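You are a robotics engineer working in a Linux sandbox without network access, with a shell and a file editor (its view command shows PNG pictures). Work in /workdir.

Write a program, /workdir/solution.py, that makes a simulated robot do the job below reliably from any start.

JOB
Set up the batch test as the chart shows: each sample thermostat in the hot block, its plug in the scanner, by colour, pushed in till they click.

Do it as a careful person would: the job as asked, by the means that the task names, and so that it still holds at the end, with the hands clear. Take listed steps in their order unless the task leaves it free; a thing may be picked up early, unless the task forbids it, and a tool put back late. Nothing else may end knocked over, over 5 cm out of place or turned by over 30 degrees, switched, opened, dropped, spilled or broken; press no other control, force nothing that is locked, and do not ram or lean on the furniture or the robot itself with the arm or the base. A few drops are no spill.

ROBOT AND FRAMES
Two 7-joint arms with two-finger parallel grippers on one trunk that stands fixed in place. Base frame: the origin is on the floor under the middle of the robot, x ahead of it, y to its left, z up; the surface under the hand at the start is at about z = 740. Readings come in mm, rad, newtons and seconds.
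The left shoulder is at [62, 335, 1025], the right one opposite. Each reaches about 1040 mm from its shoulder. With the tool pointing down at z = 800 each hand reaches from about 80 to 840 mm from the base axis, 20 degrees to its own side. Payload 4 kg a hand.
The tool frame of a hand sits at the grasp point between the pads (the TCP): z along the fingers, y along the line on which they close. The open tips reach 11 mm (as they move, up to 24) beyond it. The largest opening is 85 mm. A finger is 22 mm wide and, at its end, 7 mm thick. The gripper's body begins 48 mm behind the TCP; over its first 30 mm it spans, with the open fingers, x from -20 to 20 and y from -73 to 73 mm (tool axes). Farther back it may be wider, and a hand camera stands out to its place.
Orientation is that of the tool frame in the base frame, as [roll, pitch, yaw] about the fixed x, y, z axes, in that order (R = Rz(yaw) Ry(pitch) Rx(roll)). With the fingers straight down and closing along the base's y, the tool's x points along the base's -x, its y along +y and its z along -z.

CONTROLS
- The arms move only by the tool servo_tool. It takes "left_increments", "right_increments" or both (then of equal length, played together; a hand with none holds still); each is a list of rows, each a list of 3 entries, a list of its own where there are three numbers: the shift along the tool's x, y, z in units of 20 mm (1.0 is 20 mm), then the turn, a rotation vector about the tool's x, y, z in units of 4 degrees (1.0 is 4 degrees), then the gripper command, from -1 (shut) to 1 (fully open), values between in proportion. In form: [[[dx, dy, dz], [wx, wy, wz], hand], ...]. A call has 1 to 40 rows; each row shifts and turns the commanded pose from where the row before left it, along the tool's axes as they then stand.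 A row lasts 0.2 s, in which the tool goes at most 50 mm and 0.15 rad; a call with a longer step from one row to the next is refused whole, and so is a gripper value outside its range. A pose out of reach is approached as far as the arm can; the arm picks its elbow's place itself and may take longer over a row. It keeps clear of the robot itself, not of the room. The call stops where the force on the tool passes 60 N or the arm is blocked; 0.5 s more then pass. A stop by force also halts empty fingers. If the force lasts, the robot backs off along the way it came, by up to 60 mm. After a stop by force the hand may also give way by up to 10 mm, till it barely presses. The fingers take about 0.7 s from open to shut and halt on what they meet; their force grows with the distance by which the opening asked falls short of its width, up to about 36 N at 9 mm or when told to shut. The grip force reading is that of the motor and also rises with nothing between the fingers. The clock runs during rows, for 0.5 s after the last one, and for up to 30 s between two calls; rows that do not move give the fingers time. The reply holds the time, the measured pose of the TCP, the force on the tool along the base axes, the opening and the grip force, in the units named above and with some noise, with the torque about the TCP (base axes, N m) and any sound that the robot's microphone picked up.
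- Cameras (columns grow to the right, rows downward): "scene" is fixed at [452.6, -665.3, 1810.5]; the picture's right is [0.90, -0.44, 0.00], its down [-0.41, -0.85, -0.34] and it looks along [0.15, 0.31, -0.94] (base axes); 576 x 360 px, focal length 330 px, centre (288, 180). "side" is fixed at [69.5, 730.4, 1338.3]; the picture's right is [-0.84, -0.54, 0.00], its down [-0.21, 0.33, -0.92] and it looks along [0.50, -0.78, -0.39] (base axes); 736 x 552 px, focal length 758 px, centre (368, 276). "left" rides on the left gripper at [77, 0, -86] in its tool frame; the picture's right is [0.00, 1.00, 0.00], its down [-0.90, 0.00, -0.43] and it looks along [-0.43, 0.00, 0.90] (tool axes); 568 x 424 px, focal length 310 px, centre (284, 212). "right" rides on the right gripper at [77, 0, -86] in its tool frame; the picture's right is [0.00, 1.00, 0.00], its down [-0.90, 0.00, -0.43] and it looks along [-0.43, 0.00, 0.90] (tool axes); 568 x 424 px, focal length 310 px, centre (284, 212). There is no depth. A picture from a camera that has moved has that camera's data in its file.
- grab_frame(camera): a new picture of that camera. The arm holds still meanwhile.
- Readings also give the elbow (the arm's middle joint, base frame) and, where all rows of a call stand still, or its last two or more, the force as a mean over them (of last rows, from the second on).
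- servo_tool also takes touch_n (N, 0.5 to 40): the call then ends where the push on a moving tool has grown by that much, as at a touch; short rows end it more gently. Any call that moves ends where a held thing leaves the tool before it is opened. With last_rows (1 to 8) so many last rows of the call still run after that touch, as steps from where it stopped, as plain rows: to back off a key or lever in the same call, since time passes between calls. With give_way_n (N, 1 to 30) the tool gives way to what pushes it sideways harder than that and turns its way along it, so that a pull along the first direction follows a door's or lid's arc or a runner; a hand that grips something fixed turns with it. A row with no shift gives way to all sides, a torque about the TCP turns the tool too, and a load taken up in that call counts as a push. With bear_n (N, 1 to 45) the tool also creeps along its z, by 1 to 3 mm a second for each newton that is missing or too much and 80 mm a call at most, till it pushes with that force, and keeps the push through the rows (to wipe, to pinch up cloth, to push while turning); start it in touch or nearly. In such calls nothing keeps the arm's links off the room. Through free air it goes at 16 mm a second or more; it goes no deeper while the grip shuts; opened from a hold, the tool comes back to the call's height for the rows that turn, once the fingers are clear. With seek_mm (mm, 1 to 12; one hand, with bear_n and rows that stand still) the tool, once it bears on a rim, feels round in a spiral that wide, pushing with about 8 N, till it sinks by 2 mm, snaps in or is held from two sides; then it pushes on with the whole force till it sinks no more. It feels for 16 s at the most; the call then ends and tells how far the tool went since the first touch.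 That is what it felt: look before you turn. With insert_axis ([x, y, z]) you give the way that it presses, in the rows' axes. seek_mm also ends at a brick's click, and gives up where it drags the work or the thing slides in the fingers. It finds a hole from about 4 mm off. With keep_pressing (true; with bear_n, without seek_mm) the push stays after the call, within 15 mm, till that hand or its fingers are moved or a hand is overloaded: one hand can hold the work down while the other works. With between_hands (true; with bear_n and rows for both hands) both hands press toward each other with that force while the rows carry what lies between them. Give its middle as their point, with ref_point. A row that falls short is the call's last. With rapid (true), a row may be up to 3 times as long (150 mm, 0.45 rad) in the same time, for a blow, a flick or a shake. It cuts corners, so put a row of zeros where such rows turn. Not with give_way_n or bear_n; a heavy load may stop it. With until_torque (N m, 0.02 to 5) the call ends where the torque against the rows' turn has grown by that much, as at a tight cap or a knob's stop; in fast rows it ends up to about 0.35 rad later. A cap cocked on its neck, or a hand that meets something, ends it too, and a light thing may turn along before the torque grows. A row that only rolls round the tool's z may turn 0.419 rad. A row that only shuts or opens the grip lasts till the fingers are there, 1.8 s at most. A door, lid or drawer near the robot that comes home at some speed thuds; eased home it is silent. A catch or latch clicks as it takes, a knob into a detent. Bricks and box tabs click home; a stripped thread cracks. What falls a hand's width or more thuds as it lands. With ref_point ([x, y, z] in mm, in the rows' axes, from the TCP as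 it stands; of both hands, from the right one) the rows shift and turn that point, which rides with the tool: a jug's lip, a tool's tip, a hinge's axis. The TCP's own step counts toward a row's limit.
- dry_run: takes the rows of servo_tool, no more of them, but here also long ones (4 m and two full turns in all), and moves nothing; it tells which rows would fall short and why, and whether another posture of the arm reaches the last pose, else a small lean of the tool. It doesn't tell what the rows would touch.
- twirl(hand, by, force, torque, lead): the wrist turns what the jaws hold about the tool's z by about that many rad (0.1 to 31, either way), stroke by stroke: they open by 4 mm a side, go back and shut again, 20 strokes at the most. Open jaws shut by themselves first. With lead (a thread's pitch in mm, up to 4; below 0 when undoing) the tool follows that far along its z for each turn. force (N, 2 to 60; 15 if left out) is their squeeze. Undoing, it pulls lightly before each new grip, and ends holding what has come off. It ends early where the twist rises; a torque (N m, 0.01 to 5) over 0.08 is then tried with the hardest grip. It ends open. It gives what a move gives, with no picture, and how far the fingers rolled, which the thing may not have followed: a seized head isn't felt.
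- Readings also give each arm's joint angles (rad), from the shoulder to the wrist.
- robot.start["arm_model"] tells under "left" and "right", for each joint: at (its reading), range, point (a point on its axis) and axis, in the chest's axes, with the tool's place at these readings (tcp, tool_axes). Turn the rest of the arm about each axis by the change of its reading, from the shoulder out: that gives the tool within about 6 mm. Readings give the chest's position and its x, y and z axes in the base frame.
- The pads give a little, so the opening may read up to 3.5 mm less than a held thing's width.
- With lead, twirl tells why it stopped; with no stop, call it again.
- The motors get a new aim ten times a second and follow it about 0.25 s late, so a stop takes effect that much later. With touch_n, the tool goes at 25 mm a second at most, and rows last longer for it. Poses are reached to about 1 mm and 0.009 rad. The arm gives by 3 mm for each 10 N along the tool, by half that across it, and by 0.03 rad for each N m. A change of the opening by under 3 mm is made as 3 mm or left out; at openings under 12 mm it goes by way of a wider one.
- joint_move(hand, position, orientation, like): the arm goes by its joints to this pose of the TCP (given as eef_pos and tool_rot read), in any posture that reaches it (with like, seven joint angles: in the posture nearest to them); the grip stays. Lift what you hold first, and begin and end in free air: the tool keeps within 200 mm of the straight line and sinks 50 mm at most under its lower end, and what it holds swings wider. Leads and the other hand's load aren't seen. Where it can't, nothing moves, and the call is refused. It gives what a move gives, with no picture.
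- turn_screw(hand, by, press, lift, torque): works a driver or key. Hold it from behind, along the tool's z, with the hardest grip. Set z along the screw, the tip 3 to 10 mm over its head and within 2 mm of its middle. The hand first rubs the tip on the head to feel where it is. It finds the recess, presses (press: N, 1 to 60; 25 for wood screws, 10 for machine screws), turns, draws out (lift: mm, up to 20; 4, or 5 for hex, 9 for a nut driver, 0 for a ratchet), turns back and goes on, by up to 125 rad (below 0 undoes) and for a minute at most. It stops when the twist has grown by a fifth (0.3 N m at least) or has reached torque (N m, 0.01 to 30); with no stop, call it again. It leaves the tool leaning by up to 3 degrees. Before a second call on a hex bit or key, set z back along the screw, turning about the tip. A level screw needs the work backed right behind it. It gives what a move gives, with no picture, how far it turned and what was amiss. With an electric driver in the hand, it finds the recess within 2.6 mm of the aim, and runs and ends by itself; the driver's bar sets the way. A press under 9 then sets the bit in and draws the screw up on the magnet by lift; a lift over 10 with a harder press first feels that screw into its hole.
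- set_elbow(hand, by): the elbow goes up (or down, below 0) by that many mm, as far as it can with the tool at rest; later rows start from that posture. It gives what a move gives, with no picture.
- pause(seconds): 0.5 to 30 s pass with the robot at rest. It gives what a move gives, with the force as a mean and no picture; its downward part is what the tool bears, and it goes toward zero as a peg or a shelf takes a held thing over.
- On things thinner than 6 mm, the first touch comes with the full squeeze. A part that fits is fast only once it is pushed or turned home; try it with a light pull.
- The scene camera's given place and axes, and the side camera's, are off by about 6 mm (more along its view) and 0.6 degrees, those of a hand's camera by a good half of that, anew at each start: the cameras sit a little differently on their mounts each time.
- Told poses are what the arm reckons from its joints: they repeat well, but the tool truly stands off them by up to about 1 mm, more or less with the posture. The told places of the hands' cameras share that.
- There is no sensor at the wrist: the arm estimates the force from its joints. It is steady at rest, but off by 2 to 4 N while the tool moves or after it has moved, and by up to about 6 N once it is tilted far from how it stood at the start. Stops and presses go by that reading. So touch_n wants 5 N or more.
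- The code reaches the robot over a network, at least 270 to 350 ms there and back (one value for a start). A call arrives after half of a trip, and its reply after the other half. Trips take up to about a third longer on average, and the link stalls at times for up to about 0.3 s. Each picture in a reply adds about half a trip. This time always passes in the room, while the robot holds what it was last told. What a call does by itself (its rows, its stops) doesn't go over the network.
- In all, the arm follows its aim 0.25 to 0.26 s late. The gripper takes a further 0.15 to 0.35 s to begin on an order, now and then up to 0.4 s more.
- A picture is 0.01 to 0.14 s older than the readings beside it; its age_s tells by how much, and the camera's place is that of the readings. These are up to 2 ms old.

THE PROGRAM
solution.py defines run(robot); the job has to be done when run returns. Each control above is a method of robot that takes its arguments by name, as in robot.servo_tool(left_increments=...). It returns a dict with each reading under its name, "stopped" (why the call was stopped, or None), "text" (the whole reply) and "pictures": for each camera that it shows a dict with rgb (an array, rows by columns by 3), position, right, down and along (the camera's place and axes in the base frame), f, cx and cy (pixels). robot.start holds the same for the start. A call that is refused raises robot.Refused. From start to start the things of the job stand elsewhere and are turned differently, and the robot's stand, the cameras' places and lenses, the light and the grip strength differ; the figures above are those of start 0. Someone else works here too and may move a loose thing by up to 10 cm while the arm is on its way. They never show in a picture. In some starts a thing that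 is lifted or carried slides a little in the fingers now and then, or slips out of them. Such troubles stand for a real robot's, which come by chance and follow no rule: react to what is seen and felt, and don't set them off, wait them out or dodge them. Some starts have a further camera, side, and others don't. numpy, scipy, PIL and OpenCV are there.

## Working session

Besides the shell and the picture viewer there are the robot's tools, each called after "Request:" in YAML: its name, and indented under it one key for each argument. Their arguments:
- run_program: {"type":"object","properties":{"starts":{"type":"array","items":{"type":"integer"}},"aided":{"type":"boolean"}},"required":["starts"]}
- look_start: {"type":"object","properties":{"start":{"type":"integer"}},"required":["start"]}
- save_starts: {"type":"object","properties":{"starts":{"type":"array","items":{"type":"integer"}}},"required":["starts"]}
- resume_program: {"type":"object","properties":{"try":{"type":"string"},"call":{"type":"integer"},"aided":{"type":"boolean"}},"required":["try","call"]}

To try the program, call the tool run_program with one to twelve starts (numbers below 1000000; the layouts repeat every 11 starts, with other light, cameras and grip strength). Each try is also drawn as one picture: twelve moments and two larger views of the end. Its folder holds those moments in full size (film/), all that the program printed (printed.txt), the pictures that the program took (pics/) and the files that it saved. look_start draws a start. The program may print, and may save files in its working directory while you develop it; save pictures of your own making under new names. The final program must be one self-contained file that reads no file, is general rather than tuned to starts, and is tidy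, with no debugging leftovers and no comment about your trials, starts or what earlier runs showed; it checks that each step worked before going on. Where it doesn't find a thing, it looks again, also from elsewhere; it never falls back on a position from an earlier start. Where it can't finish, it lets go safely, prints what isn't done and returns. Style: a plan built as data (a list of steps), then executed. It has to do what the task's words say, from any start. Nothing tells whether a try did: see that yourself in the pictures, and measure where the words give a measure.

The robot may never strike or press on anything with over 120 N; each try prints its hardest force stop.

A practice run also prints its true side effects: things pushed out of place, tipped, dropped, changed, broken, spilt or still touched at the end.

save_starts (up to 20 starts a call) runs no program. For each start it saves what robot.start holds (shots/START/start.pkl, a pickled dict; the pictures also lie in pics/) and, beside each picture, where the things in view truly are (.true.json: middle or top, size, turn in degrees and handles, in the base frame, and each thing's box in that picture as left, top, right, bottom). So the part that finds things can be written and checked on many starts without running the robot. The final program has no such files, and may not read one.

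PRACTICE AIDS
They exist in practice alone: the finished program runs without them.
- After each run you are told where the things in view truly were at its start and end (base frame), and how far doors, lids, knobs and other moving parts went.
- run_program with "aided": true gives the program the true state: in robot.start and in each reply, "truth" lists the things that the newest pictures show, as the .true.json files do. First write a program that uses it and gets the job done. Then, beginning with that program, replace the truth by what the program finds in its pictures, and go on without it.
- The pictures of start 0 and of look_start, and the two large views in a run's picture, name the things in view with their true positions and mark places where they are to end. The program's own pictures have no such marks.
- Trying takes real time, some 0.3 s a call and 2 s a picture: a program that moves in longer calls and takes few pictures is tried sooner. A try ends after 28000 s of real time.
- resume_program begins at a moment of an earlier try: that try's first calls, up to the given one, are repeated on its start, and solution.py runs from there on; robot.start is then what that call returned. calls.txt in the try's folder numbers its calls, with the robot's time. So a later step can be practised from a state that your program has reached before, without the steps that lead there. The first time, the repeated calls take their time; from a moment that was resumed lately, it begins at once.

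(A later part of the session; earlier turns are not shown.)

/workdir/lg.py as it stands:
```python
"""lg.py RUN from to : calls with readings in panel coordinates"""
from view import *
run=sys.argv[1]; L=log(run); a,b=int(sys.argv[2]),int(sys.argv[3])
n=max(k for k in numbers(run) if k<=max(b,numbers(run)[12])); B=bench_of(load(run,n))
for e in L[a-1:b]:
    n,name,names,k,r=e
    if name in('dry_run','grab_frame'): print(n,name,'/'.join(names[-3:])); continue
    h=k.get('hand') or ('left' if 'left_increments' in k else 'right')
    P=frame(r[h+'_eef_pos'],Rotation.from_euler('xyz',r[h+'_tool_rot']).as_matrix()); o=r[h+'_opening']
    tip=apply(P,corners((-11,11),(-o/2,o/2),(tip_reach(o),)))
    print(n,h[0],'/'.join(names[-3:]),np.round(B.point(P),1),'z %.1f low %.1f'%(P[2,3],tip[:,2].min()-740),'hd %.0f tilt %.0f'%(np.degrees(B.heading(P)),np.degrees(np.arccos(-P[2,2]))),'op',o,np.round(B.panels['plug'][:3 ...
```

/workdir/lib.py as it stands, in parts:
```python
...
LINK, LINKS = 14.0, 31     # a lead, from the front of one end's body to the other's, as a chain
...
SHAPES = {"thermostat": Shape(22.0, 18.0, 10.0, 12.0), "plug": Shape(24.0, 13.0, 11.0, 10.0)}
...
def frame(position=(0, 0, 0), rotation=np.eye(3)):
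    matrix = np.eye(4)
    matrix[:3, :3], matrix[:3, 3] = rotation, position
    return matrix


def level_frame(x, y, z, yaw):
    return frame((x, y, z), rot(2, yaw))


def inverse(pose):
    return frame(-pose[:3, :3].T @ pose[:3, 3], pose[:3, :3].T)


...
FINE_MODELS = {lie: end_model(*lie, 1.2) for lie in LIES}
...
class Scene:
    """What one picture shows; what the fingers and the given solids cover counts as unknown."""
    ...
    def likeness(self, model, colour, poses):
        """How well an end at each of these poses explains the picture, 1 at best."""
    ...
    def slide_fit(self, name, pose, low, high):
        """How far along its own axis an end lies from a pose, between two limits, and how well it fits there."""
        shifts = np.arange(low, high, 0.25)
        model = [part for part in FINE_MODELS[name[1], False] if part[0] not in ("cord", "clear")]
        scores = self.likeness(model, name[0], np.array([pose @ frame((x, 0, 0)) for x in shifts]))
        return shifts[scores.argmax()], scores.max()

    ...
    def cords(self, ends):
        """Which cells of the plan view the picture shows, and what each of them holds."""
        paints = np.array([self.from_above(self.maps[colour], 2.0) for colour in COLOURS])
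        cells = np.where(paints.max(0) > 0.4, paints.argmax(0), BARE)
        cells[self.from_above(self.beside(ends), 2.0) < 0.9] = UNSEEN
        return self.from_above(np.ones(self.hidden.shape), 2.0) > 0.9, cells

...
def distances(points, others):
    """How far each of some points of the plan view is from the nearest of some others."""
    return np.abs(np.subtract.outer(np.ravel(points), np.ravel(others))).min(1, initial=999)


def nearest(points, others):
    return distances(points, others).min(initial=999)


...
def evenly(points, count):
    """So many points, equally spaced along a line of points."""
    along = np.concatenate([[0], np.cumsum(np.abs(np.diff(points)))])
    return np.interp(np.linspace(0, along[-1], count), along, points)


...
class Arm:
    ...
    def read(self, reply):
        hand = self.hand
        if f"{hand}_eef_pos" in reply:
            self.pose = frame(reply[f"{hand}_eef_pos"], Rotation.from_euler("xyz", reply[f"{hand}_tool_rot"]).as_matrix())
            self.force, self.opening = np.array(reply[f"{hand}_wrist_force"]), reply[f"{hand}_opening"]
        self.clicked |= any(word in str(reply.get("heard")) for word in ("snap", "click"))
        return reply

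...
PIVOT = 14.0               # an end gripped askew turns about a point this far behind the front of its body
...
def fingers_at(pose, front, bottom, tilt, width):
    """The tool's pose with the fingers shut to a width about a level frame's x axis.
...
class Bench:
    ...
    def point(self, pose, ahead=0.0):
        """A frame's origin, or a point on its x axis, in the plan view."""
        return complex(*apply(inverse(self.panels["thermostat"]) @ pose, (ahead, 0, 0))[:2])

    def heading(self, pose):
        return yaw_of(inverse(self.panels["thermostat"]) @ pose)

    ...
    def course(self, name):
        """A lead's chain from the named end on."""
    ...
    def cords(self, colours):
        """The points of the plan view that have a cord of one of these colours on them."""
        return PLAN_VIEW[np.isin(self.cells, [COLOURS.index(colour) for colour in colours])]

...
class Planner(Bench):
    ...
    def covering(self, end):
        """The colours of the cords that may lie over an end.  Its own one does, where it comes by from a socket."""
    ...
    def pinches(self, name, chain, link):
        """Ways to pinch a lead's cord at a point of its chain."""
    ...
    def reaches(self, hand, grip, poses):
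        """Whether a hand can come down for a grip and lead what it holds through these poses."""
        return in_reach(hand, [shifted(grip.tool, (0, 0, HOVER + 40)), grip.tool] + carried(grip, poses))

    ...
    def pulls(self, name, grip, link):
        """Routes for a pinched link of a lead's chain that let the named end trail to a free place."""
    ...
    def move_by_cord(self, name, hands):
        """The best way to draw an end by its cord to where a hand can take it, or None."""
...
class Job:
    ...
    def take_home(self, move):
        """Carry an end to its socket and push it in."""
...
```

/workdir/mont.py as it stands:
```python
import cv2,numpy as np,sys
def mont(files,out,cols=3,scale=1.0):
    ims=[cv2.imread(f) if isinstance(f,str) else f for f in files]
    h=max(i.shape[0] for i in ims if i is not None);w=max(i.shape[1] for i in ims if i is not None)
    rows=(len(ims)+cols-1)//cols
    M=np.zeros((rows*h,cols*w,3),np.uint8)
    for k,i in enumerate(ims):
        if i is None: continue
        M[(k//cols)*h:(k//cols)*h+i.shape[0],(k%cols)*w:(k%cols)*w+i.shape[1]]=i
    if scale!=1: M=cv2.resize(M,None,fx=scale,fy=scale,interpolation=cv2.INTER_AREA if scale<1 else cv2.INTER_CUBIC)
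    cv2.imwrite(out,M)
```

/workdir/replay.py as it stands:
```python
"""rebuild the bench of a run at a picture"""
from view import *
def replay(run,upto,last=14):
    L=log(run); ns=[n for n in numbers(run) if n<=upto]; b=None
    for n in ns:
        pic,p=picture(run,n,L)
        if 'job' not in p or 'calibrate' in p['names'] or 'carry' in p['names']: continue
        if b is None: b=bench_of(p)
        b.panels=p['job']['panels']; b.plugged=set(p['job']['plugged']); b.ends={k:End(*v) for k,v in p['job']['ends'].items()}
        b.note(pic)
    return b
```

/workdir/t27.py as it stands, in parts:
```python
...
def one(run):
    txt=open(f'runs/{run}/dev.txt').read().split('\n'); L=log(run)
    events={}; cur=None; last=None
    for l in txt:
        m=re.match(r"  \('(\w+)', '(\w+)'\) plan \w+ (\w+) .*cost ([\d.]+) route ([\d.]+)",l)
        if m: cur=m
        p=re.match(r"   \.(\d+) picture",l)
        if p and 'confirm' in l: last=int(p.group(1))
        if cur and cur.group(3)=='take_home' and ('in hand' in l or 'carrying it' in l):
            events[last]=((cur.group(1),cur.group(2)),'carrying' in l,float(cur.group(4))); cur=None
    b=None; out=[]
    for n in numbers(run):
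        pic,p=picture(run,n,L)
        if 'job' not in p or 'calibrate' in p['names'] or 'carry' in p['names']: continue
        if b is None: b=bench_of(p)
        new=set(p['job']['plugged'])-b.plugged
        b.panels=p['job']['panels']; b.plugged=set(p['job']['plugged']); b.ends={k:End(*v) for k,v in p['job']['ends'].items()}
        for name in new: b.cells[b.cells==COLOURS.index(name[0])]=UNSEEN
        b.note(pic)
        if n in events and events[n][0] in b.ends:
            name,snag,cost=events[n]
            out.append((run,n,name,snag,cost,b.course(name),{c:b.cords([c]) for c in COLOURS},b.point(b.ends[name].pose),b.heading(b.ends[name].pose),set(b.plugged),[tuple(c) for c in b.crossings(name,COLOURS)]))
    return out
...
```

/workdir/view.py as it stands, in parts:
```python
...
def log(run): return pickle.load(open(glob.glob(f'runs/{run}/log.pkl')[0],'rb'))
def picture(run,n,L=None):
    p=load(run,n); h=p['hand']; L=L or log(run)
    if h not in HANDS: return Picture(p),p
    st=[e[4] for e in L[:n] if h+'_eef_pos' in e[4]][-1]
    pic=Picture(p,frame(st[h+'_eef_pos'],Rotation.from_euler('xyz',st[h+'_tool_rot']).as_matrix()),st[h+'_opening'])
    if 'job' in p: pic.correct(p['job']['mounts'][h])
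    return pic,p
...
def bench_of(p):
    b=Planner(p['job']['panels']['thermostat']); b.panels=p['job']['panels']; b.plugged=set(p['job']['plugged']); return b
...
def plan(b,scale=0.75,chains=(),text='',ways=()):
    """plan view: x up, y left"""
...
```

```bash
cd /workdir && cat src/p2_ends.py | sed -n 1,235p
```

```text
# ----------------------------------------------------------------------------- finding the ends of the leads

End = namedtuple("End", "name pose score on_edge", defaults=(False,))


def block_surface(xs, half_width, half_height, step, faces="tlr"):
    """Points with outward normals on faces of a block: top, left, right, back, front."""
    def spread(low, high):
        count = max(1, round((high - low) / step))
        return low + (np.arange(count) + 0.5) * (high - low) / count

    x, y, z = spread(*xs), spread(-half_width, half_width), spread(-half_height, half_height)
    layout = {"t": (corners(x, y, [half_height]), (0, 0, 1)), "l": (corners(x, [half_width], z), (0, 1, 0)),
              "r": (corners(x, [-half_width], z), (0, -1, 0)), "b": (corners([xs[0]], y, z), (-1, 0, 0)),
              "f": (corners([xs[1]], y, z), (1, 0, 0))}
    return np.vstack([np.hstack([layout[f][0], np.tile(layout[f][1], (len(layout[f][0]), 1))]) for f in faces])


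def rod_surface(xs, radius, step):
    """Points with outward normals round a rod on the x axis."""
    x = np.arange(xs[0] + step / 2, xs[1], step)
    return np.array([(at, radius * np.sin(a), radius * np.cos(a), 0, np.sin(a), np.cos(a))
                     for at in x for a in np.radians((-90, -45, 0, 45, 90))])


def surround(xs, half_width, half_height, step):
    """Points just outside the two long sides of a block; those count that face the camera."""
    x, y = np.arange(xs[0] + step / 2, xs[1], step), half_width + 2.5
    return np.array([(at, side * y, -facing * half_height, 0, facing * side, 0.15)
                     for at in x for side in (1, -1) for facing in (1, -1)])


def end_model(kind, on_edge, step):
    """An end's look as a list of (surface, weight, points with normals); "paint" is its colour."""
    def block(xs, *halves, faces="tlr"):
        return block_surface(xs, *(halves[::-1] if on_edge else halves), step, faces)

    if kind == "plug":
        body = block((-24, 0), 6.5, 5.5, faces="tlrbf")
        body = body[(body[:, 3] == 0) | (np.hypot(body[:, 1], body[:, 2]) > 4)]
        return [("paint", 0.48, body), ("black", 0.17, rod_surface((-31, -24.5), 2.4, step)),
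                ("cord", 0.1, rod_surface((-42, -32), 0.8, step)), ("metal", 0.05, rod_surface((2, 9), 1.6, step)),
                ("clear", 0.2, surround((-24, 0), 6.5, 5.5, step))]
    case = block((-8.3, 0), 8.8, 4.8)
    on_plate = (case[:, 5] > 0) & (np.abs(case[:, 1]) < 5.5) & (np.abs(case[:, 0] + 3.2) < 2.5) & (not on_edge)
    case = np.vstack([case[~on_plate], block((0, 12), 8, 3.5, faces="tlrf")])
    parts = [("paint", 0.34, block((-16.8, -8.3), 9, 5)), ("metal", 0.2, case),
             ("brown", 0.05, block((-22, -20.3), 7.5, 4, faces="tb")),
             ("white", 0.08, rod_surface((-30, -23), 2.0, step)), ("cord", 0.1, rod_surface((-41, -31), 0.8, step)),
             ("clear", 0.15, surround((-20, 10), *((5, 9) if on_edge else (9, 5)), step))]
    return parts if on_edge else parts + [("brass", 0.08, block((-4.8, -1.6), 4.5, 5, faces="t"))]


LIES = (("plug", False), ("thermostat", False), ("thermostat", True))      # a thermostat may stand on its edge
COARSE_MODELS = {lie: end_model(*lie, 3.5) for lie in LIES}
FINE_MODELS = {lie: end_model(*lie, 1.2) for lie in LIES}


def box_corners(panel, kind, grow=0.0):
    box = BOXES[kind]
    return apply(panel, corners((-grow, box.depth + grow), (-box.half_width - grow, box.half_width + grow),
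                                (0, BOX_HEIGHT + grow)))


def end_corners(pose, kind):
    """The corners of a block round an end, from its nose to its boot."""
    shape = SHAPES[kind]
    return apply(pose, corners((-BOOT - 1, shape.nose), (-shape.width / 2, shape.width / 2),
                               (-shape.height / 2, shape.height / 2)))


def end_top(pose, kind):
    """Points on the top of an end's body that have to be in view to tell its place well."""
    shape = SHAPES[kind]
    return apply(pose, corners((2 - shape.length, -4), (3 - shape.width / 2, shape.width / 2 - 3), (shape.height / 2,)))


CELL = 1.5
GRID = np.dstack(np.meshgrid(np.arange(BENCH_FRONT - 70, 240, CELL), np.arange(BENCH_RIGHT - 60, 500, CELL), [0.0]))
PLAN_VIEW = GRID[..., 0] + 1j * GRID[..., 1]
BARE, UNSEEN = -1, -2      # a cell of the plan view holds one of these or the index of a cord's colour


class Scene:
    """What one picture shows; what the fingers and the given solids cover counts as unknown."""

    def __init__(self, picture, hot_block, solids=()):
        self.picture, self.hot_block = picture, hot_block
        self.maps = surface_maps(picture)
        self.hidden = picture.finger_mask() | picture.silhouette(solids, 1)
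        self.cache = {}

    def shows(self, points, reach, margin):
        """Whether all these points are in plain view, inside a margin of pixels and no farther from the camera than reach."""
        pixels = self.picture.project(points)
        return (self.picture.inside(pixels, margin).all() and sample(self.hidden.astype(np.float32), pixels).max() == 0
                and np.linalg.norm(points - self.picture.pose[:3, 3], axis=1).max() < reach)

    def evidence(self, surface, colour):
        """A map from -1 (not that surface) over 0 (unknown) to 1 (that surface)."""
        key = (surface, colour if surface in ("paint", "cord", "clear") else None)
        if key not in self.cache:
            paint = self.maps[colour]
            if surface == "cord":
                values = cv2.dilate(paint, np.ones((3, 3), np.uint8))
            elif surface == "clear":
                values = 1 - np.maximum(paint, self.maps["white"])
            else:
                values = paint if surface == "paint" else self.maps[surface]
            self.cache[key] = np.where(self.hidden, 0, 2 * values - 1).astype(np.float32)
        return self.cache[key]

    def likeness(self, model, colour, poses):
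        """How well an end at each of these poses explains the picture, 1 at best."""
        total = np.zeros(len(poses))
        turns, places = poses[:, :3, :3], poses[:, None, :3, 3]
        sight = self.picture.pose[:3, 3] - poses[:, :3, 3]
        sight = np.einsum("gi,gij->gj", sight / np.linalg.norm(sight, axis=1, keepdims=True), turns)
        for surface, weight, points in model:
            facing = np.maximum(sight @ points[:, 3:].T, 0) + 1e-6
            pixels = self.picture.project(points[:, :3] @ turns.transpose(0, 2, 1) + places)
            total += weight * (sample(self.evidence(surface, colour), pixels) * facing).sum(1) / facing.sum(1)
        return total

    def slide_fit(self, name, pose, low, high):
        """How far along its own axis an end lies from a pose, between two limits, and how well it fits there."""
        shifts = np.arange(low, high, 0.25)
        model = [part for part in FINE_MODELS[name[1], False] if part[0] not in ("cord", "clear")]
        scores = self.likeness(model, name[0], np.array([pose @ frame((x, 0, 0)) for x in shifts]))
        return shifts[scores.argmax()], scores.max()

    def fit_end(self, name, spot, on_edge=False):
        """The best pose of an end on the bench whose painted part lies about at a spot."""
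        colour, kind = name
        z = self.hot_block[2, 3] + (SHAPES[kind].width if on_edge else SHAPES[kind].height) / 2
        reach = (-8, -4, 0, 4, 8) if colour == "white" else (-3, 0, 3)
        tries = np.array([level_frame(*spot, z, yaw) for yaw in np.radians(np.arange(0, 360, 10))])
        tries = (tries[:, None] @ np.array([frame((12 + x, y, 0)) for x in reach for y in (-2, 0, 2)])).reshape(-1, 4, 4)
        scores = self.likeness(COARSE_MODELS[kind, on_edge], colour, tries)
        if scores.max() < 0.25:
            return End(name, tries[0], 0.0)
        middle = tries[scores.argmax()] @ frame((-12, 0, 0))

        def pose(x):
            return middle @ level_frame(x[0], x[1], 0, x[2] / 15) @ frame((12, 0, 0))

        fit = minimize(lambda x: -self.likeness(FINE_MODELS[kind, on_edge], colour, pose(x)[None])[0], np.zeros(3),
                       method="Nelder-Mead", options={"initial_simplex": np.vstack([np.zeros(3), 1.5 * np.eye(3)]),
                                                      "xatol": 0.1, "fatol": 0.002})
        return End(name, pose(fit.x), -fit.fun - 0.08 * on_edge, on_edge)

    def fit_any_way_up(self, name, spot):
        """The same, but a thermostat that fits poorly lying flat is also tried on its edge."""
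        fits = [self.fit_end(name, spot)]
        if (name[1], True) in LIES and fits[0].score < 0.65:
            fits.append(self.fit_end(name, spot, on_edge=True))
        return max(fits, key=lambda end: end.score)

    def lies_over(self, colour, end):
        """Whether something of this colour shows on top of an end."""
        surfaces = ("paint",) if colour == "white" else ("paint", "metal")
        points = np.vstack([points for surface, _, points in FINE_MODELS[end.name[1], False] if surface in surfaces])
        top = points[(points[:, 5] == 1) & (np.abs(points[:, 1]) < SHAPES[end.name[1]].width / 2 - 1.5), :3]
        return np.sum(sample(self.maps[colour], self.picture.project(apply(end.pose, top))) > 0.5) > 5

    def from_above(self, values, height):
        """A map of the picture laid out on the plan view; 0 where it is hidden or far off."""
        if height not in self.cache:
            points = apply(self.hot_block, GRID + (0, 0, height))
            near = np.linalg.norm(points - self.picture.pose[:3, 3], axis=2) < 1.4 * self.picture.focal
            self.cache[height] = np.where(near[..., None], self.picture.project(points), -9)
        return sample((values * ~self.hidden).astype(np.float32), self.cache[height])

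    def beside(self, ends):
        """Mask of the pixels that these ends leave free."""
        return ~self.picture.silhouette([end_corners(end.pose, end.name[1]) for end in ends], 2)

    def cords(self, ends):
        """Which cells of the plan view the picture shows, and what each of them holds."""
        paints = np.array([self.from_above(self.maps[colour], 2.0) for colour in COLOURS])
        cells = np.where(paints.max(0) > 0.4, paints.argmax(0), BARE)
        cells[self.from_above(self.beside(ends), 2.0) < 0.9] = UNSEEN
        return self.from_above(np.ones(self.hidden.shape), 2.0) > 0.9, cells

    def painted_spots(self, values):
        """Places on the bench where a colour's map covers more than a cord's width."""
        paint = cv2.GaussianBlur(self.from_above(values, 9.0), (0, 0), 3.5 / CELL)
        peaks = (paint > 0.45) & (paint >= cv2.dilate(paint, np.ones((9, 9), np.uint8)))
        labels, count = ndimage.label(peaks)
        spots = [tuple(np.round(spot).astype(int)) for spot in ndimage.center_of_mass(peaks, labels, range(1, count + 1))]
        wide = cv2.blur(paint, (45, 45))
        spots = sorted((spot for spot in spots if wide[spot] < 0.45), key=lambda spot: wide[spot] - paint[spot])
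        return [apply(self.hot_block, GRID[spot])[:2] for spot in spots[:14]]

    def find_ends(self, names):
        """Those of the named ends that lie on the bench in this picture, by name."""
        ends = {}
        for _ in range(2):         # the second round parts ends of one colour that touch each other
            free = self.beside(ends.values())
            spots = {colour: self.painted_spots(self.maps[colour] * free) for colour in {name[0] for name in names}}
            fits = [self.fit_any_way_up(name, spot) for name in names for spot in spots[name[0]]]
            for end in sorted(fits, key=lambda end: -end.score):
                gaps = [np.linalg.norm(apply(other.pose, (-8, 0, 0)) - apply(end.pose, (-8, 0, 0))) for other in ends.values()]
                if end.score > 0.42 and end.name not in ends and min(gaps, default=99) > 12:
                    ends[end.name] = end
            names = [name for name in names if name not in ends and partner(name) in ends]
        return ends


# ----------------------------------------------------------------------------- the cords

def cell_at(points):
    """Flat indices of the cells that points of the plan view lie in."""
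    offsets = (np.asarray(points) - PLAN_VIEW[0, 0]) / CELL
    return np.ravel_multi_index(np.rint([offsets.imag, offsets.real]).astype(int), PLAN_VIEW.shape, mode="clip")


def neighbouring_cells():
    index = np.arange(PLAN_VIEW.size, dtype=np.int32).reshape(PLAN_VIEW.shape)
    pairs = ((index[:-1], index[1:]), (index[:, :-1], index[:, 1:]),
             (index[:-1, :-1], index[1:, 1:]), (index[:-1, 1:], index[1:, :-1]))
    a, b = (np.concatenate([pair[k].ravel() for pair in pairs]) for k in (0, 1))
    return a, b, np.abs(PLAN_VIEW.flat[a] - PLAN_VIEW.flat[b])


NEIGHBOURS = neighbouring_cells()


def distances(points, others):
    """How far each of some points of the plan view is from the nearest of some others."""
    return np.abs(np.subtract.outer(np.ravel(points), np.ravel(others))).min(1, initial=999)


def nearest(points, others):
    return distances(points, others).min(initial=999)
```

```bash
cd /workdir && cat > t40.py <<'E'
from view import *
import re
cases=[('032_start71',427),('031_start55',320),('032_start70',313),('032_start75',191),('029_start48',116),('029_start51',243),('031_start57',74),('032_start68',78)]
# normal ones
for run in ('032_start71','031_start55','032_start70','032_start75'):
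    t=open(f'runs/{run}/dev.txt').read()
    ns=[int(a) for a,o in re.findall(r'\.(\d+) picture \w+ \S*carry None\n  in hand \S+ \S+ (\S+)',t) if float(o)>16 and (run,int(a)) not in cases]
    cases+=[(run,n) for n in ns[1:3]]
out=[]
for run,n in cases:
    pic,p=picture(run,n); im=pic.rgb[...,::-1].astype(np.uint8)[185:335,244:324]
    im=cv2.resize(im,None,fx=3,fy=3,interpolation=cv2.INTER_CUBIC); cv2.putText(im,'%s %d'%(run[-2:],n),(3,14),0,.5,(0,255,255)); out.append(im)
mont(out,'v/a.png',8)
E
python t40.py; grep -h "in hand" runs/03[12]_start*/dev.txt | awk '$5>16{print $3}' | sort -n | uniq -c | tr '\n' ';'
```

```text
      1 -3.0;      5 -1.0;     13 -0.75;     32 -0.5;     30 -0.25;     27 0.0;     11 0.25;      7 0.5;      1 1.25;      1 1.5;      2 2.0;      1 2.25;      2 2.75;
```

View /workdir/v/a.png

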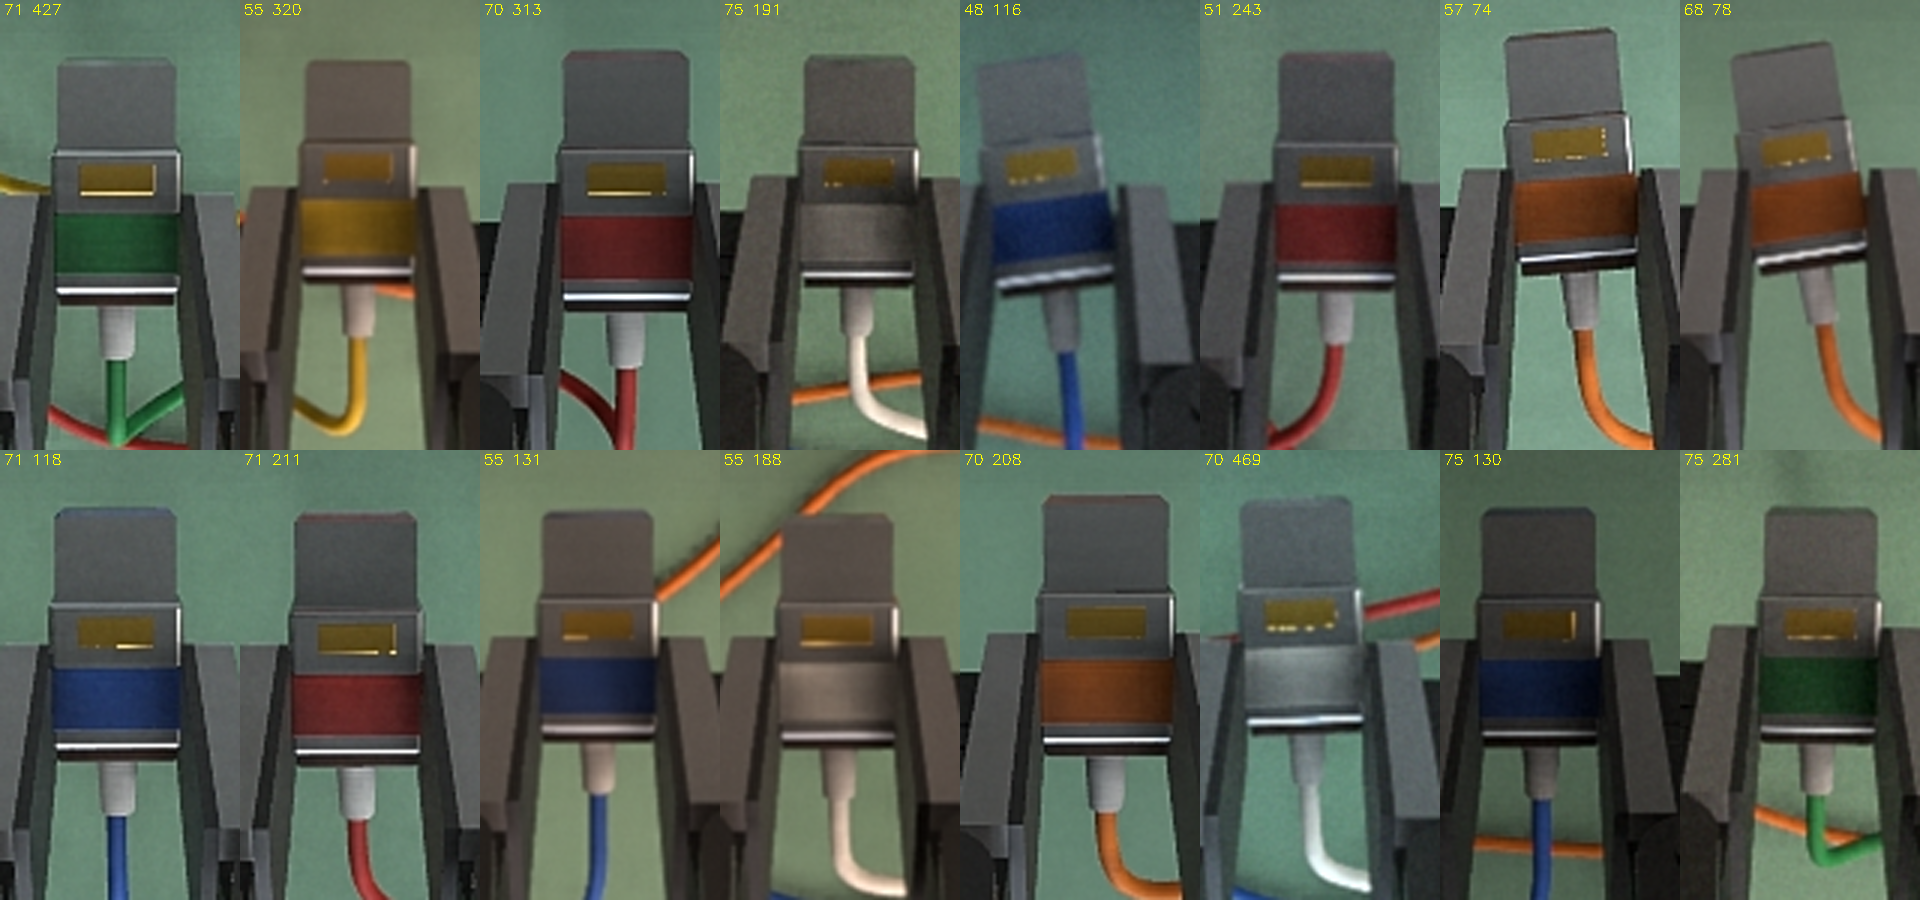

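```bash
cd /workdir && python lg.py 032_start70 311 336 | cut -c1-150; python lg.py 032_start75 189 204 | cut -c1-150; cat > t41.py <<'E'
from replay import *
b=replay('032_start71',int(sys.argv[1])); name=('green','thermostat'); hands=['right','left']
e=b.ends.get(name); print(b.point(e.pose),np.degrees(b.heading(e.pose)),e.score,e.on_edge,b.covering(e))
chain=b.course(name); cord=b.cords(['green'])
for link in range(4,LINKS-8):
    strays = cord[distances(cord, evenly(chain[link - 4:link + 5], 60)) > 7]
    gs=b.pinches(name,chain,link); g=[x for x in gs if any(b.reaches(h,x,[]) for h in hands)][:1]
    print(link,np.round(chain[link]),round(nearest(chain[link],cord),1),np.sum(np.abs(strays-chain[link])<32),len(gs),[round(x.cost,1) for x in g],[sorted(round(r.cost,1) for r in b.pulls(name,x,link))[:3] for x in g])
print(b.move_by_cord(name,hands) is None)
cv2.imwrite('v/a.png',plan(b,1.3,[('green',chain)]))
E
python t41.py 449
```

```text
311 l take_home/carry/move (91.3+214j) z 823.9 low 57.2 hd 33 tilt 20 op 18.0 [ 1.5 -0.8  1. ]  
312 l take_home/carry/move (-72.3+104.5j) z 823.5 low 56.8 hd 0 tilt 20 op 18.0 [ 0.1 -1.3 -0.8]  
313 grab_frame take_home/carry/picture
314 l take_home/insert/move (-40.4+104.3j) z 806.4 low 39.7 hd 0 tilt 20 op 18.0 [-1.1 -0.3  0.5]  
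315 l take_home/insert/move (-35.3+105j) z 807.1 low 40.4 hd 0 tilt 20 op 18.0 [ 1.1 -0.4  0.1]  
316 l take_home/insert/move (-33.7+104.8j) z 805.8 low 39.1 hd 0 tilt 20 op 18.0 [-6.9  0.7  0.5]  
317 l insert/press/move (-33.5+104.7j) z 805.9 low 39.2 hd 0 tilt 19 op 18.0 [-12.3   0.6   3. ]  
318 l insert/press/move (-33.6+104.4j) z 805.3 low 38.6 hd 0 tilt 19 op 18.0 [-1.3 -0.3  0.5]  
319 l take_home/insert/seek (-27+104.7j) z 811.3 low 44.8 hd 1 tilt 16 op 18.0 [-1.7 -0.5 -0.5] stopped in row 3 (left hand): it sank and bears again,
320 l insert/press/move (-26.8+104.6j) z 811.4 low 44.9 hd 1 tilt 16 op 18.0 [-7.6  0.2  1.6]  
321 l insert/press/move (-26.6+104.6j) z 811.4 low 44.9 hd 1 tilt 16 op 18.0 [-13.8   0.5   4.1]  
322 l insert/press/move (-26.5+104.5j) z 811.4 low 44.9 hd 1 tilt 15 op 18.0 [-18.6   1.6   5.7]  
323 l insert/press/move (-26.4+104.6j) z 811.4 low 44.9 hd 1 tilt 15 op 18.0 [-24.5   1.7   5.7]  
324 l insert/press/move (-26.1+104.6j) z 811.4 low 45.0 hd 1 tilt 14 op 18.0 [-28.3   1.5   6.4]  
325 l insert/press/move (-20.6+104.8j) z 809.9 low 43.5 hd 1 tilt 14 op 18.0 [-22.6   0.5   0.8]  
326 l insert/press/move (-19.4+104.7j) z 809.7 low 43.3 hd 1 tilt 14 op 18.0 [-27.4   0.7   2.7]  
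327 l insert/press/move (-19.1+104.7j) z 809.7 low 43.3 hd 1 tilt 14 op 18.0 [-30.7   1.3   3.9]  
328 l insert/press/move (-17.6+104.7j) z 809.9 low 43.5 hd 0 tilt 14 op 18.0 [-33.8   1.9   4.1]  snap
329 l insert/press/move (-17.6+104.8j) z 809.9 low 43.5 hd 0 tilt 14 op 18.0 [-1.5 -0.1 -0.7]  
330 l let_go/set_opening/move (-17.5+104.8j) z 810.0 low 44.0 hd 0 tilt 14 op 27.6 [-0.6 -0.  -0.3]  
331 l take_home/let_go/move (-20.8+105.4j) z 884.5 low 118.5 hd 0 tilt 14 op 27.6 [-0.3 -0.7 -0.7]  
332 dry_run travel/fly/can_follow
333 l travel/fly/move (-80.7+105.6j) z 864.6 low 109.4 hd 0 tilt 30 op 85.2 [-0.2 -1.9 -1.3]  
334 grab_frame picture_of/picture_from/picture
335 dry_run travel/fly/can_follow
336 l travel/fly/move (-108.1+124.9j) z 832.3 low 78.0 hd 0 tilt 20 op 85.2 [-0.9 -0.5 -0.7]  
189 r take_home/carry/move (-125.2-426.7j) z 824.3 low 57.6 hd 29 tilt 20 op 18.0 [-0.5 -0.  -1.2]  
190 r take_home/carry/move (-71.3-105.2j) z 821.7 low 54.9 hd -0 tilt 20 op 18.0 [-0.9  0.3 -1.6]  
191 grab_frame take_home/carry/picture
192 r take_home/insert/move (-40.9-104.5j) z 805.4 low 38.6 hd -0 tilt 20 op 18.0 [ 0.5  0.4 -1.4]  
193 r take_home/insert/move (-35.2-105.6j) z 806.5 low 39.8 hd -0 tilt 20 op 18.0 [ 0.9 -0.2 -1.6]  
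194 r take_home/insert/move (-33.1-103.4j) z 806.6 low 39.9 hd -0 tilt 19 op 18.0 [-4.6 -1.7  0.4]  
195 r insert/press/move (-32.9-102.7j) z 805.9 low 39.2 hd -0 tilt 19 op 18.0 [-8.3 -2.5  0.8]  
196 r insert/press/move (-32.7-102.6j) z 806.1 low 39.4 hd -0 tilt 19 op 18.0 [-12.9  -3.8   1.8]  
197 r insert/press/move (-32.7-102.7j) z 806.0 low 39.3 hd -0 tilt 19 op 18.0 [ 0.6 -1.4 -1.1]  
198 r take_home/insert/seek (-22.8-104.5j) z 811.3 low 44.7 hd 0 tilt 16 op 18.0 [-0.9  0.3 -2.4] stopped in row 3 (right hand): it sank and bears aga
199 r insert/press/move (-22.6-104.5j) z 811.5 low 44.9 hd 0 tilt 16 op 18.0 [-6.5 -1.6 -0.6]  
200 r insert/press/move (-22.3-104.2j) z 811.5 low 44.9 hd 0 tilt 16 op 18.0 [-12.   -3.8   1.1]  
201 r insert/press/move (-21.3-103.8j) z 811.4 low 44.8 hd 0 tilt 15 op 18.0 [-14.1  -3.1   0.8]  
202 r insert/press/move (-18.2-103.7j) z 811.3 low 44.7 hd 0 tilt 15 op 18.0 [-14.6  -4.    1.2]  snap
203 r insert/press/move (-18.2-103.8j) z 811.3 low 44.7 hd 1 tilt 16 op 18.0 [-0.9  0.8 -2.5]  
204 r let_go/set_opening/move (-18.1-103.9j) z 811.4 low 45.2 hd 0 tilt 16 op 27.5 [-0.5  0.2 -1.9]  
(-29.37414258942431-30.669292248638598j) -20.16617008238695 0.4850980476539189 True set()
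4 (-72-43j) 0.8 0 12 [np.float64(31.7)] [[np.float64(4.7), np.float64(5.0), np.float64(5.2)]]
5 (-70-59j) 8.2 0 9 [np.float64(26.1)] [[np.float64(5.2), np.float64(5.4), np.float64(5.6)]]
6 (-69-75j) 0.4 0 6 [np.float64(36.4)] [[np.float64(5.3), np.float64(5.4), np.float64(5.5)]]
7 (-66-91j) 0.6 0 4 [np.float64(21.8)] [[np.float64(5.4), np.float64(5.5), np.float64(5.5)]]
8 (-66-107j) 0.2 0 5 [np.float64(13.7)] [[np.float64(5.4), np.float64(5.7), np.float64(5.7)]]
9 (-64-123j) 0.3 0 8 [np.float64(18.7)] [[np.float64(5.3), np.float64(5.7), np.float64(5.8)]]
10 (-62-139j) 0.8 0 6 [np.float64(24.8)] [[np.float64(5.8), np.float64(6.0), np.float64(6.0)]]
11 (-62-155j) 0.2 0 6 [np.float64(40.9)] [[np.float64(5.9), np.float64(6.0), np.float64(6.1)]]
12 (-62-171j) 0.3 0 7 [np.float64(53.6)] [[np.float64(6.0), np.float64(6.1), np.float64(6.2)]]
13 (-64-187j) 0.8 15 6 [np.float64(60.2)] [[np.float64(5.8), np.float64(5.8), np.float64(5.9)]]
14 (-68-203j) 0.3 32 7 [np.float64(32.1)] [[np.float64(5.4), np.float64(5.6), np.float64(5.7)]]
15 (-75-217j) 0.7 32 14 [np.float64(29.0)] [[np.float64(5.6), np.float64(5.6), np.float64(5.7)]]
16 (-90-222j) 0.4 31 24 [np.float64(26.4)] [[np.float64(5.6), np.float64(5.8), np.float64(7.0)]]
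17 (-105-226j) 13.8 32 27 [np.float64(13.9)] [[np.float64(6.8), np.float64(6.8), np.float64(6.9)]]
18 (-116-234j) 27.3 3 30 [np.float64(11.9)] [[np.float64(6.4), np.float64(6.4), np.float64(6.7)]]
19 (-107-247j) 28.1 2 28 [np.float64(13.7)] [[np.float64(6.8), np.float64(7.0)]]
20 (-98-260j) 33.7 0 28 [np.float64(8.4)] [[]]
21 (-90-274j) 44.7 0 25 [np.float64(10.7)] [[]]
22 (-84-289j) 34.1 0 21 [np.float64(10.7)] [[]]
True
```

View /workdir/v/a.png

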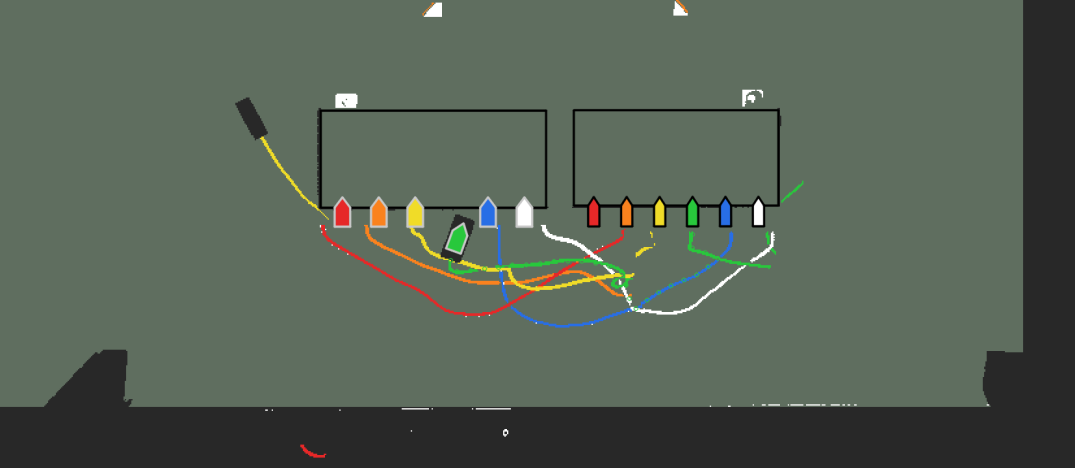

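```bash
cd /workdir && cat > t42.py <<'E'
import glob,re,numpy as np
rim=[];noclick=[];n=0
for f in sorted(glob.glob('runs/0[23][0-9]_start*/dev.txt')):
    t=open(f).read()
    for m in re.finditer(r'  in hand (\S+) (\S+) (\S+).*\n((?:   (?:push|\.\d+ servo).*\n)+)',t):
        n+=1; op=float(m[3]); nose=12 if op>16 else 10
        rows=[([float(x) for x in a.split()],[float(x) for x in b.split()],c) for a,b,c in re.findall(r'push \[(.*?)\] \[(.*?)\] \S+ (\w+)',m[4])]
        if not rows: continue
        seek='seek' in m[4]
        if not seek and rows[0][0][0]<2.5-nose: rim.append((f[5:16],op,[(r[0][0],-r[1][0]) for r in rows[:4]]))
        if rows[-1][2]=='False': noclick.append((f[5:16],op,seek,[(r[0][0],-r[1][0]) for r in rows[-3:]]))
print(n,len(rim),len(noclick))
for r in rim[:40]: print(r)
print()
for r in noclick: print(r)
E
python t42.py | cut -c1-130
```

```text
535 299 12
('021_start33', 13.2, [(-7.8, 4.7), (-6.5, 7.0), (-5.1, 10.0), (-1.6, 8.9)])
('021_start33', 18.2, [(-10.2, 4.1), (-8.3, 6.8), (-6.4, 9.2), (-5.4, 13.4)])
('021_start33', 18.2, [(-9.8, 6.7), (-7.8, 7.2), (-6.5, 11.1), (-5.4, 15.3)])
('021_start33', 12.9, [(-8.0, 5.7), (-6.4, 7.5), (-5.1, 11.4), (-1.3, 9.1)])
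('021_start33', 12.9, [(-8.3, 6.9), (-6.6, 11.6), (-5.9, 14.6), (-5.1, 18.8)])
('021_start34', 13.2, [(-8.3, 3.6), (-6.5, 8.4), (-5.6, 11.6), (-4.7, 16.2)])
('021_start34', 18.0, [(-10.2, 3.8), (-7.4, 4.8), (-6.7, 8.6), (-5.7, 11.1)])
('021_start34', 13.2, [(-7.6, 4.6), (-6.4, 7.6), (-5.1, 11.4), (-4.1, 16.8)])
('021_start34', 12.8, [(-7.8, 3.4), (-6.4, 6.7), (-5.4, 10.1), (-4.6, 13.1)])
('021_start34', 13.2, [(-8.5, 2.7), (-7.4, 7.9), (-5.8, 11.7), (-5.1, 16.6)])
('021_start34', 12.8, [(-7.6, 4.0), (-6.3, 6.8), (-5.2, 9.8), (-3.1, 11.9)])
('021_start34', 12.8, [(-8.0, 2.4), (-7.0, 6.9), (-5.8, 11.2), (-4.7, 15.6)])
('021_start34', 18.0, [(-9.6, 3.9), (-6.9, 6.9), (-5.6, 8.6), (-4.7, 10.9)])
('021_start35', 13.2, [(-8.2, 5.8), (-6.9, 10.2), (-5.6, 14.4), (-4.7, 18.5)])
('021_start35', 13.2, [(-8.3, 3.4), (-6.9, 7.6), (-5.4, 9.7), (-4.7, 13.1)])
('021_start35', 18.1, [(-10.0, 4.3), (-8.6, 7.7), (-6.3, 8.5), (-5.6, 11.8)])
('021_start35', 12.8, [(-7.9, 2.7), (-6.7, 5.8), (-5.6, 8.4), (-2.8, 9.8)])
('021_start35', 12.8, [(-7.6, 5.1), (-6.2, 7.6), (-5.6, 9.4), (-4.4, 12.0)])
('021_start35', 12.8, [(-8.2, 4.6), (-7.4, 6.4), (-6.7, 9.9), (-5.2, 13.3)])
('021_start35', 18.1, [(-9.7, 2.6), (-6.5, 4.0), (-5.9, 7.8), (-5.3, 11.2)])
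('021_start35', 12.8, [(-8.4, 5.1), (-7.2, 7.5), (-5.7, 9.6), (-4.5, 15.1)])
('021_start36', 18.0, [(-10.3, 4.6), (-8.0, 6.2), (-6.7, 9.6), (-5.6, 12.3)])
('021_start36', 11.2, [(-7.7, 3.9), (-6.4, 7.2), (-4.8, 11.0), (-2.6, 10.8)])
('021_start36', 18.0, [(-10.2, 5.1), (-8.8, 6.4), (-6.7, 8.8), (-6.5, 11.9)])
('021_start36', 12.8, [(-8.4, 5.1), (-6.9, 8.5), (-6.1, 11.3), (-5.4, 15.0)])
('021_start36', 18.0, [(-9.7, 6.8), (-9.0, 9.2), (-6.4, 10.8), (-5.8, 13.3)])
('021_start36', 18.0, [(-9.9, 4.6), (-9.0, 6.5), (-6.6, 8.3), (-6.3, 11.1)])
('021_start36', 12.8, [(-9.4, 6.0), (-6.9, 7.4), (-6.7, 13.4), (-5.8, 17.4)])
('021_start36', 18.0, [(-9.7, 5.0), (-8.9, 7.4), (-6.5, 8.2), (-5.6, 12.1)])
('021_start37', 18.1, [(-10.4, 5.7), (-6.5, 6.0), (-5.7, 9.9), (-4.2, 12.0)])
('021_start37', 11.1, [(-7.8, 4.5), (-6.0, 7.7), (-5.1, 10.9), (-4.3, 14.4)])
('021_start37', 12.8, [(-7.6, 4.0), (-5.9, 6.9), (-4.7, 9.7), (-0.8, 9.5)])
('021_start37', 18.1, [(-10.0, 5.9), (-8.5, 8.5), (-5.8, 8.9), (-5.2, 14.2)])
('021_start37', 12.8, [(-7.6, 4.7), (-6.0, 7.6), (-4.9, 11.2), (-3.9, 15.7)])
('021_start38', 13.3, [(-8.1, 4.1), (-5.9, 6.4), (-5.1, 10.3), (-4.0, 13.4)])
('021_start38', 18.0, [(-10.0, 5.7), (-9.3, 7.8), (-6.8, 9.1), (-6.1, 12.8)])
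('021_start38', 18.0, [(-10.0, 3.7), (-7.7, 4.9), (-6.5, 8.3), (-5.5, 11.2)])
('021_start38', 13.3, [(-8.1, 6.5), (-7.0, 9.4), (-6.0, 13.3), (-5.7, 14.9)])
('021_start38', 12.8, [(-8.5, 4.3), (-6.9, 8.0), (-5.8, 11.2), (-4.6, 13.9)])
('021_start38', 13.3, [(-7.8, 5.5), (-5.9, 8.5), (-5.2, 11.4), (-4.5, 13.6)])

('021_start34', 18.0, False, [(-0.9, 17.4), (1.4, 19.4), (3.2, 19.4)])
('021_start35', 18.5, True, [(-11.6, 13.3), (-11.5, 16.7), (-11.3, 22.7)])
('021_start35', 18.1, True, [(-10.6, 9.8), (-10.4, 15.9), (-10.2, 21.7)])
('021_start35', 18.1, False, [(0.2, 27.6), (0.4, 28.1), (0.6, 27.7)])
('021_start36', 18.0, False, [(-0.8, 19.2), (1.1, 21.2), (3.5, 22.1)])
('021_start41', 18.2, False, [(-2.9, 23.1), (1.6, 19.4), (4.0, 19.7)])
('022_start34', 18.4, False, [(2.6, 32.5), (2.7, 33.1), (3.2, 34.1)])
('029_start48', 18.4, True, [(0.7, 17.0), (2.5, 19.3), (5.4, 19.1)])
('031_start55', 18.0, True, [(-13.0, 8.2), (-12.8, 14.1), (4.8, 2.0)])
('031_start64', 13.0, False, [(-2.3, 28.2), (-2.1, 29.3), (-1.9, 30.2)])
('032_start66', 18.0, False, [(-1.7, 20.8), (0.8, 21.6), (4.3, 19.9)])
('032_start71', 18.0, True, [(-12.1, 9.7), (-11.9, 14.9), (5.2, 0.4)])
```

```bash
cd /workdir && cat > t43.py <<'E'
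from view import *
import re
res=[]
for f in sorted(glob.glob('runs/03[12]_start*/dev.txt'))+['runs/029_start48/dev.txt','runs/021_start35/dev.txt']:
    run=f.split('/')[1]; t=open(f).read(); L=log(run)
    for m in re.finditer(r"\('(\w+)', '(\w+)'\) plan \w+ take_home.* tilt (\d+) opening (\d+).*\n(?:   \..*\n)*?   \.(\d+) picture \w+ \S*carry None\n  in hand (\S+) (\S+) (\S+)",t):
        name=(m[1],m[2]); n=int(m[5])
        pic,p=picture(run,n,L); b=bench_of(p); sc=Scene(pic,b.panels['thermostat'])
        h=p['hand']; st=[e[4] for e in L[:n] if h+'_eef_pos' in e[4]][-1]
        P=frame(st[h+'_eef_pos'],Rotation.from_euler('xyz',st[h+'_tool_rot']).as_matrix())
        s=SHAPES[name[1]]; tilt=np.radians(int(m[3]))
        best=None
        tool=fingers_at(np.eye(4),-3,0.8-s.height/2,tilt,s.width)
        pose=P@inverse(tool)
        model=[part for part in FINE_MODELS[name[1],False] if part[0] not in ("cord","clear")]
        x,_=sc.slide_fit(name,pose,-12,12)
        yaws=np.radians(np.arange(-15,15.1,0.5)); xs=x+np.arange(-1.5,1.6,0.25)
        C=[(a,c) for a in xs for c in yaws]
        S=sc.likeness(model,name[0],np.array([pose@level_frame(a-PIVOT,0,0,c)@frame((PIVOT,0,0)) for a,c in C]))
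        k=S.argmax(); s0=max(S[i] for i,(a,c) in enumerate(C) if abs(c)<1e-6)
        res.append((run[-2:],n,name[0][0]+name[1][0],float(m[8]),round(C[k][0],2),round(np.degrees(C[k][1]),1),round(S[k],2),round(S[k]-s0,3)))
for kind in 'tp':
    R=[r for r in res if r[2][1]==kind]; y=np.array([r[5] for r in R]); print(kind,len(R),np.percentile(y,[5,25,50,75,95]),np.percentile([r[7] for r in R],[50,75,90,95]))
    for r in R:
        if r[7]>0.015 or r[3]>18.2: print('  ',*r)
E
python t43.py
```

```text
t 146 [-0.5  0.   0.5  1.   2.5] [0. 0. 0. 0.]
   57 74 ot 18.5 2.75 4.5 0.49 0.069
   59 121 bt 18.4 1.75 5.5 0.55 0.109
   65 251 wt 18.0 0.25 2.5 0.05 0.022
   66 105 ot 18.0 0.25 1.5 0.54 0.023
   68 78 ot 18.5 1.75 9.5 0.48 0.169
   70 469 wt 18.0 3.25 3.0 0.23 0.021
   73 103 ot 18.0 -0.5 2.0 0.55 0.025
   48 116 bt 18.4 1.25 7.0 0.43 0.121
   35 75 ot 18.5 1.75 8.5 0.43 0.111
p 144 [-2.5 -1.  -0.5  0.   1. ] [0. 0. 0. 0.]
   55 277 rp 12.9 0.5 -1.0 0.47 0.017
   60 142 bp 13.3 0.25 -1.0 0.47 0.016
   62 369 yp 12.9 0.0 2.5 0.48 0.016
   64 100 op 13.3 0.5 -2.0 0.49 0.019
   65 82 op 12.8 1.25 -5.0 0.38 0.039
   65 177 bp 13.2 0.5 -4.5 0.37 0.029
   65 206 wp 12.8 -1.5 -6.5 -0.06 0.016
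   65 336 gp 12.8 1.0 -4.5 0.32 0.019
   66 163 bp 13.1 0.5 -2.5 0.42 0.019
   70 80 bp 13.2 0.0 -1.5 0.5 0.027
   70 172 op 13.2 1.0 -1.5 0.52 0.035
   71 148 bp 13.2 0.25 -2.0 0.47 0.019
   71 292 wp 13.2 1.5 -2.5 0.11 0.028
   73 416 wp 12.7 0.25 -1.5 0.13 0.025
   74 355 gp 12.8 0.25 -2.5 0.21 0.016
   76 199 wp 12.9 -0.25 1.5 0.06 0.017
   48 228 op 13.1 -0.5 -1.0 0.53 0.018
   48 391 rp 12.9 -0.5 4.5 0.4 0.054
   48 586 yp 12.9 0.25 5.0 0.41 0.041
   35 49 op 13.2 -0.25 -1.5 0.48 0.017
   35 229 bp 13.2 0.25 -2.0 0.44 0.021
   35 293 rp 12.8 -0.5 -1.5 0.37 0.019
   35 454 wp 12.8 0.5 -1.0 0.08 0.019
```

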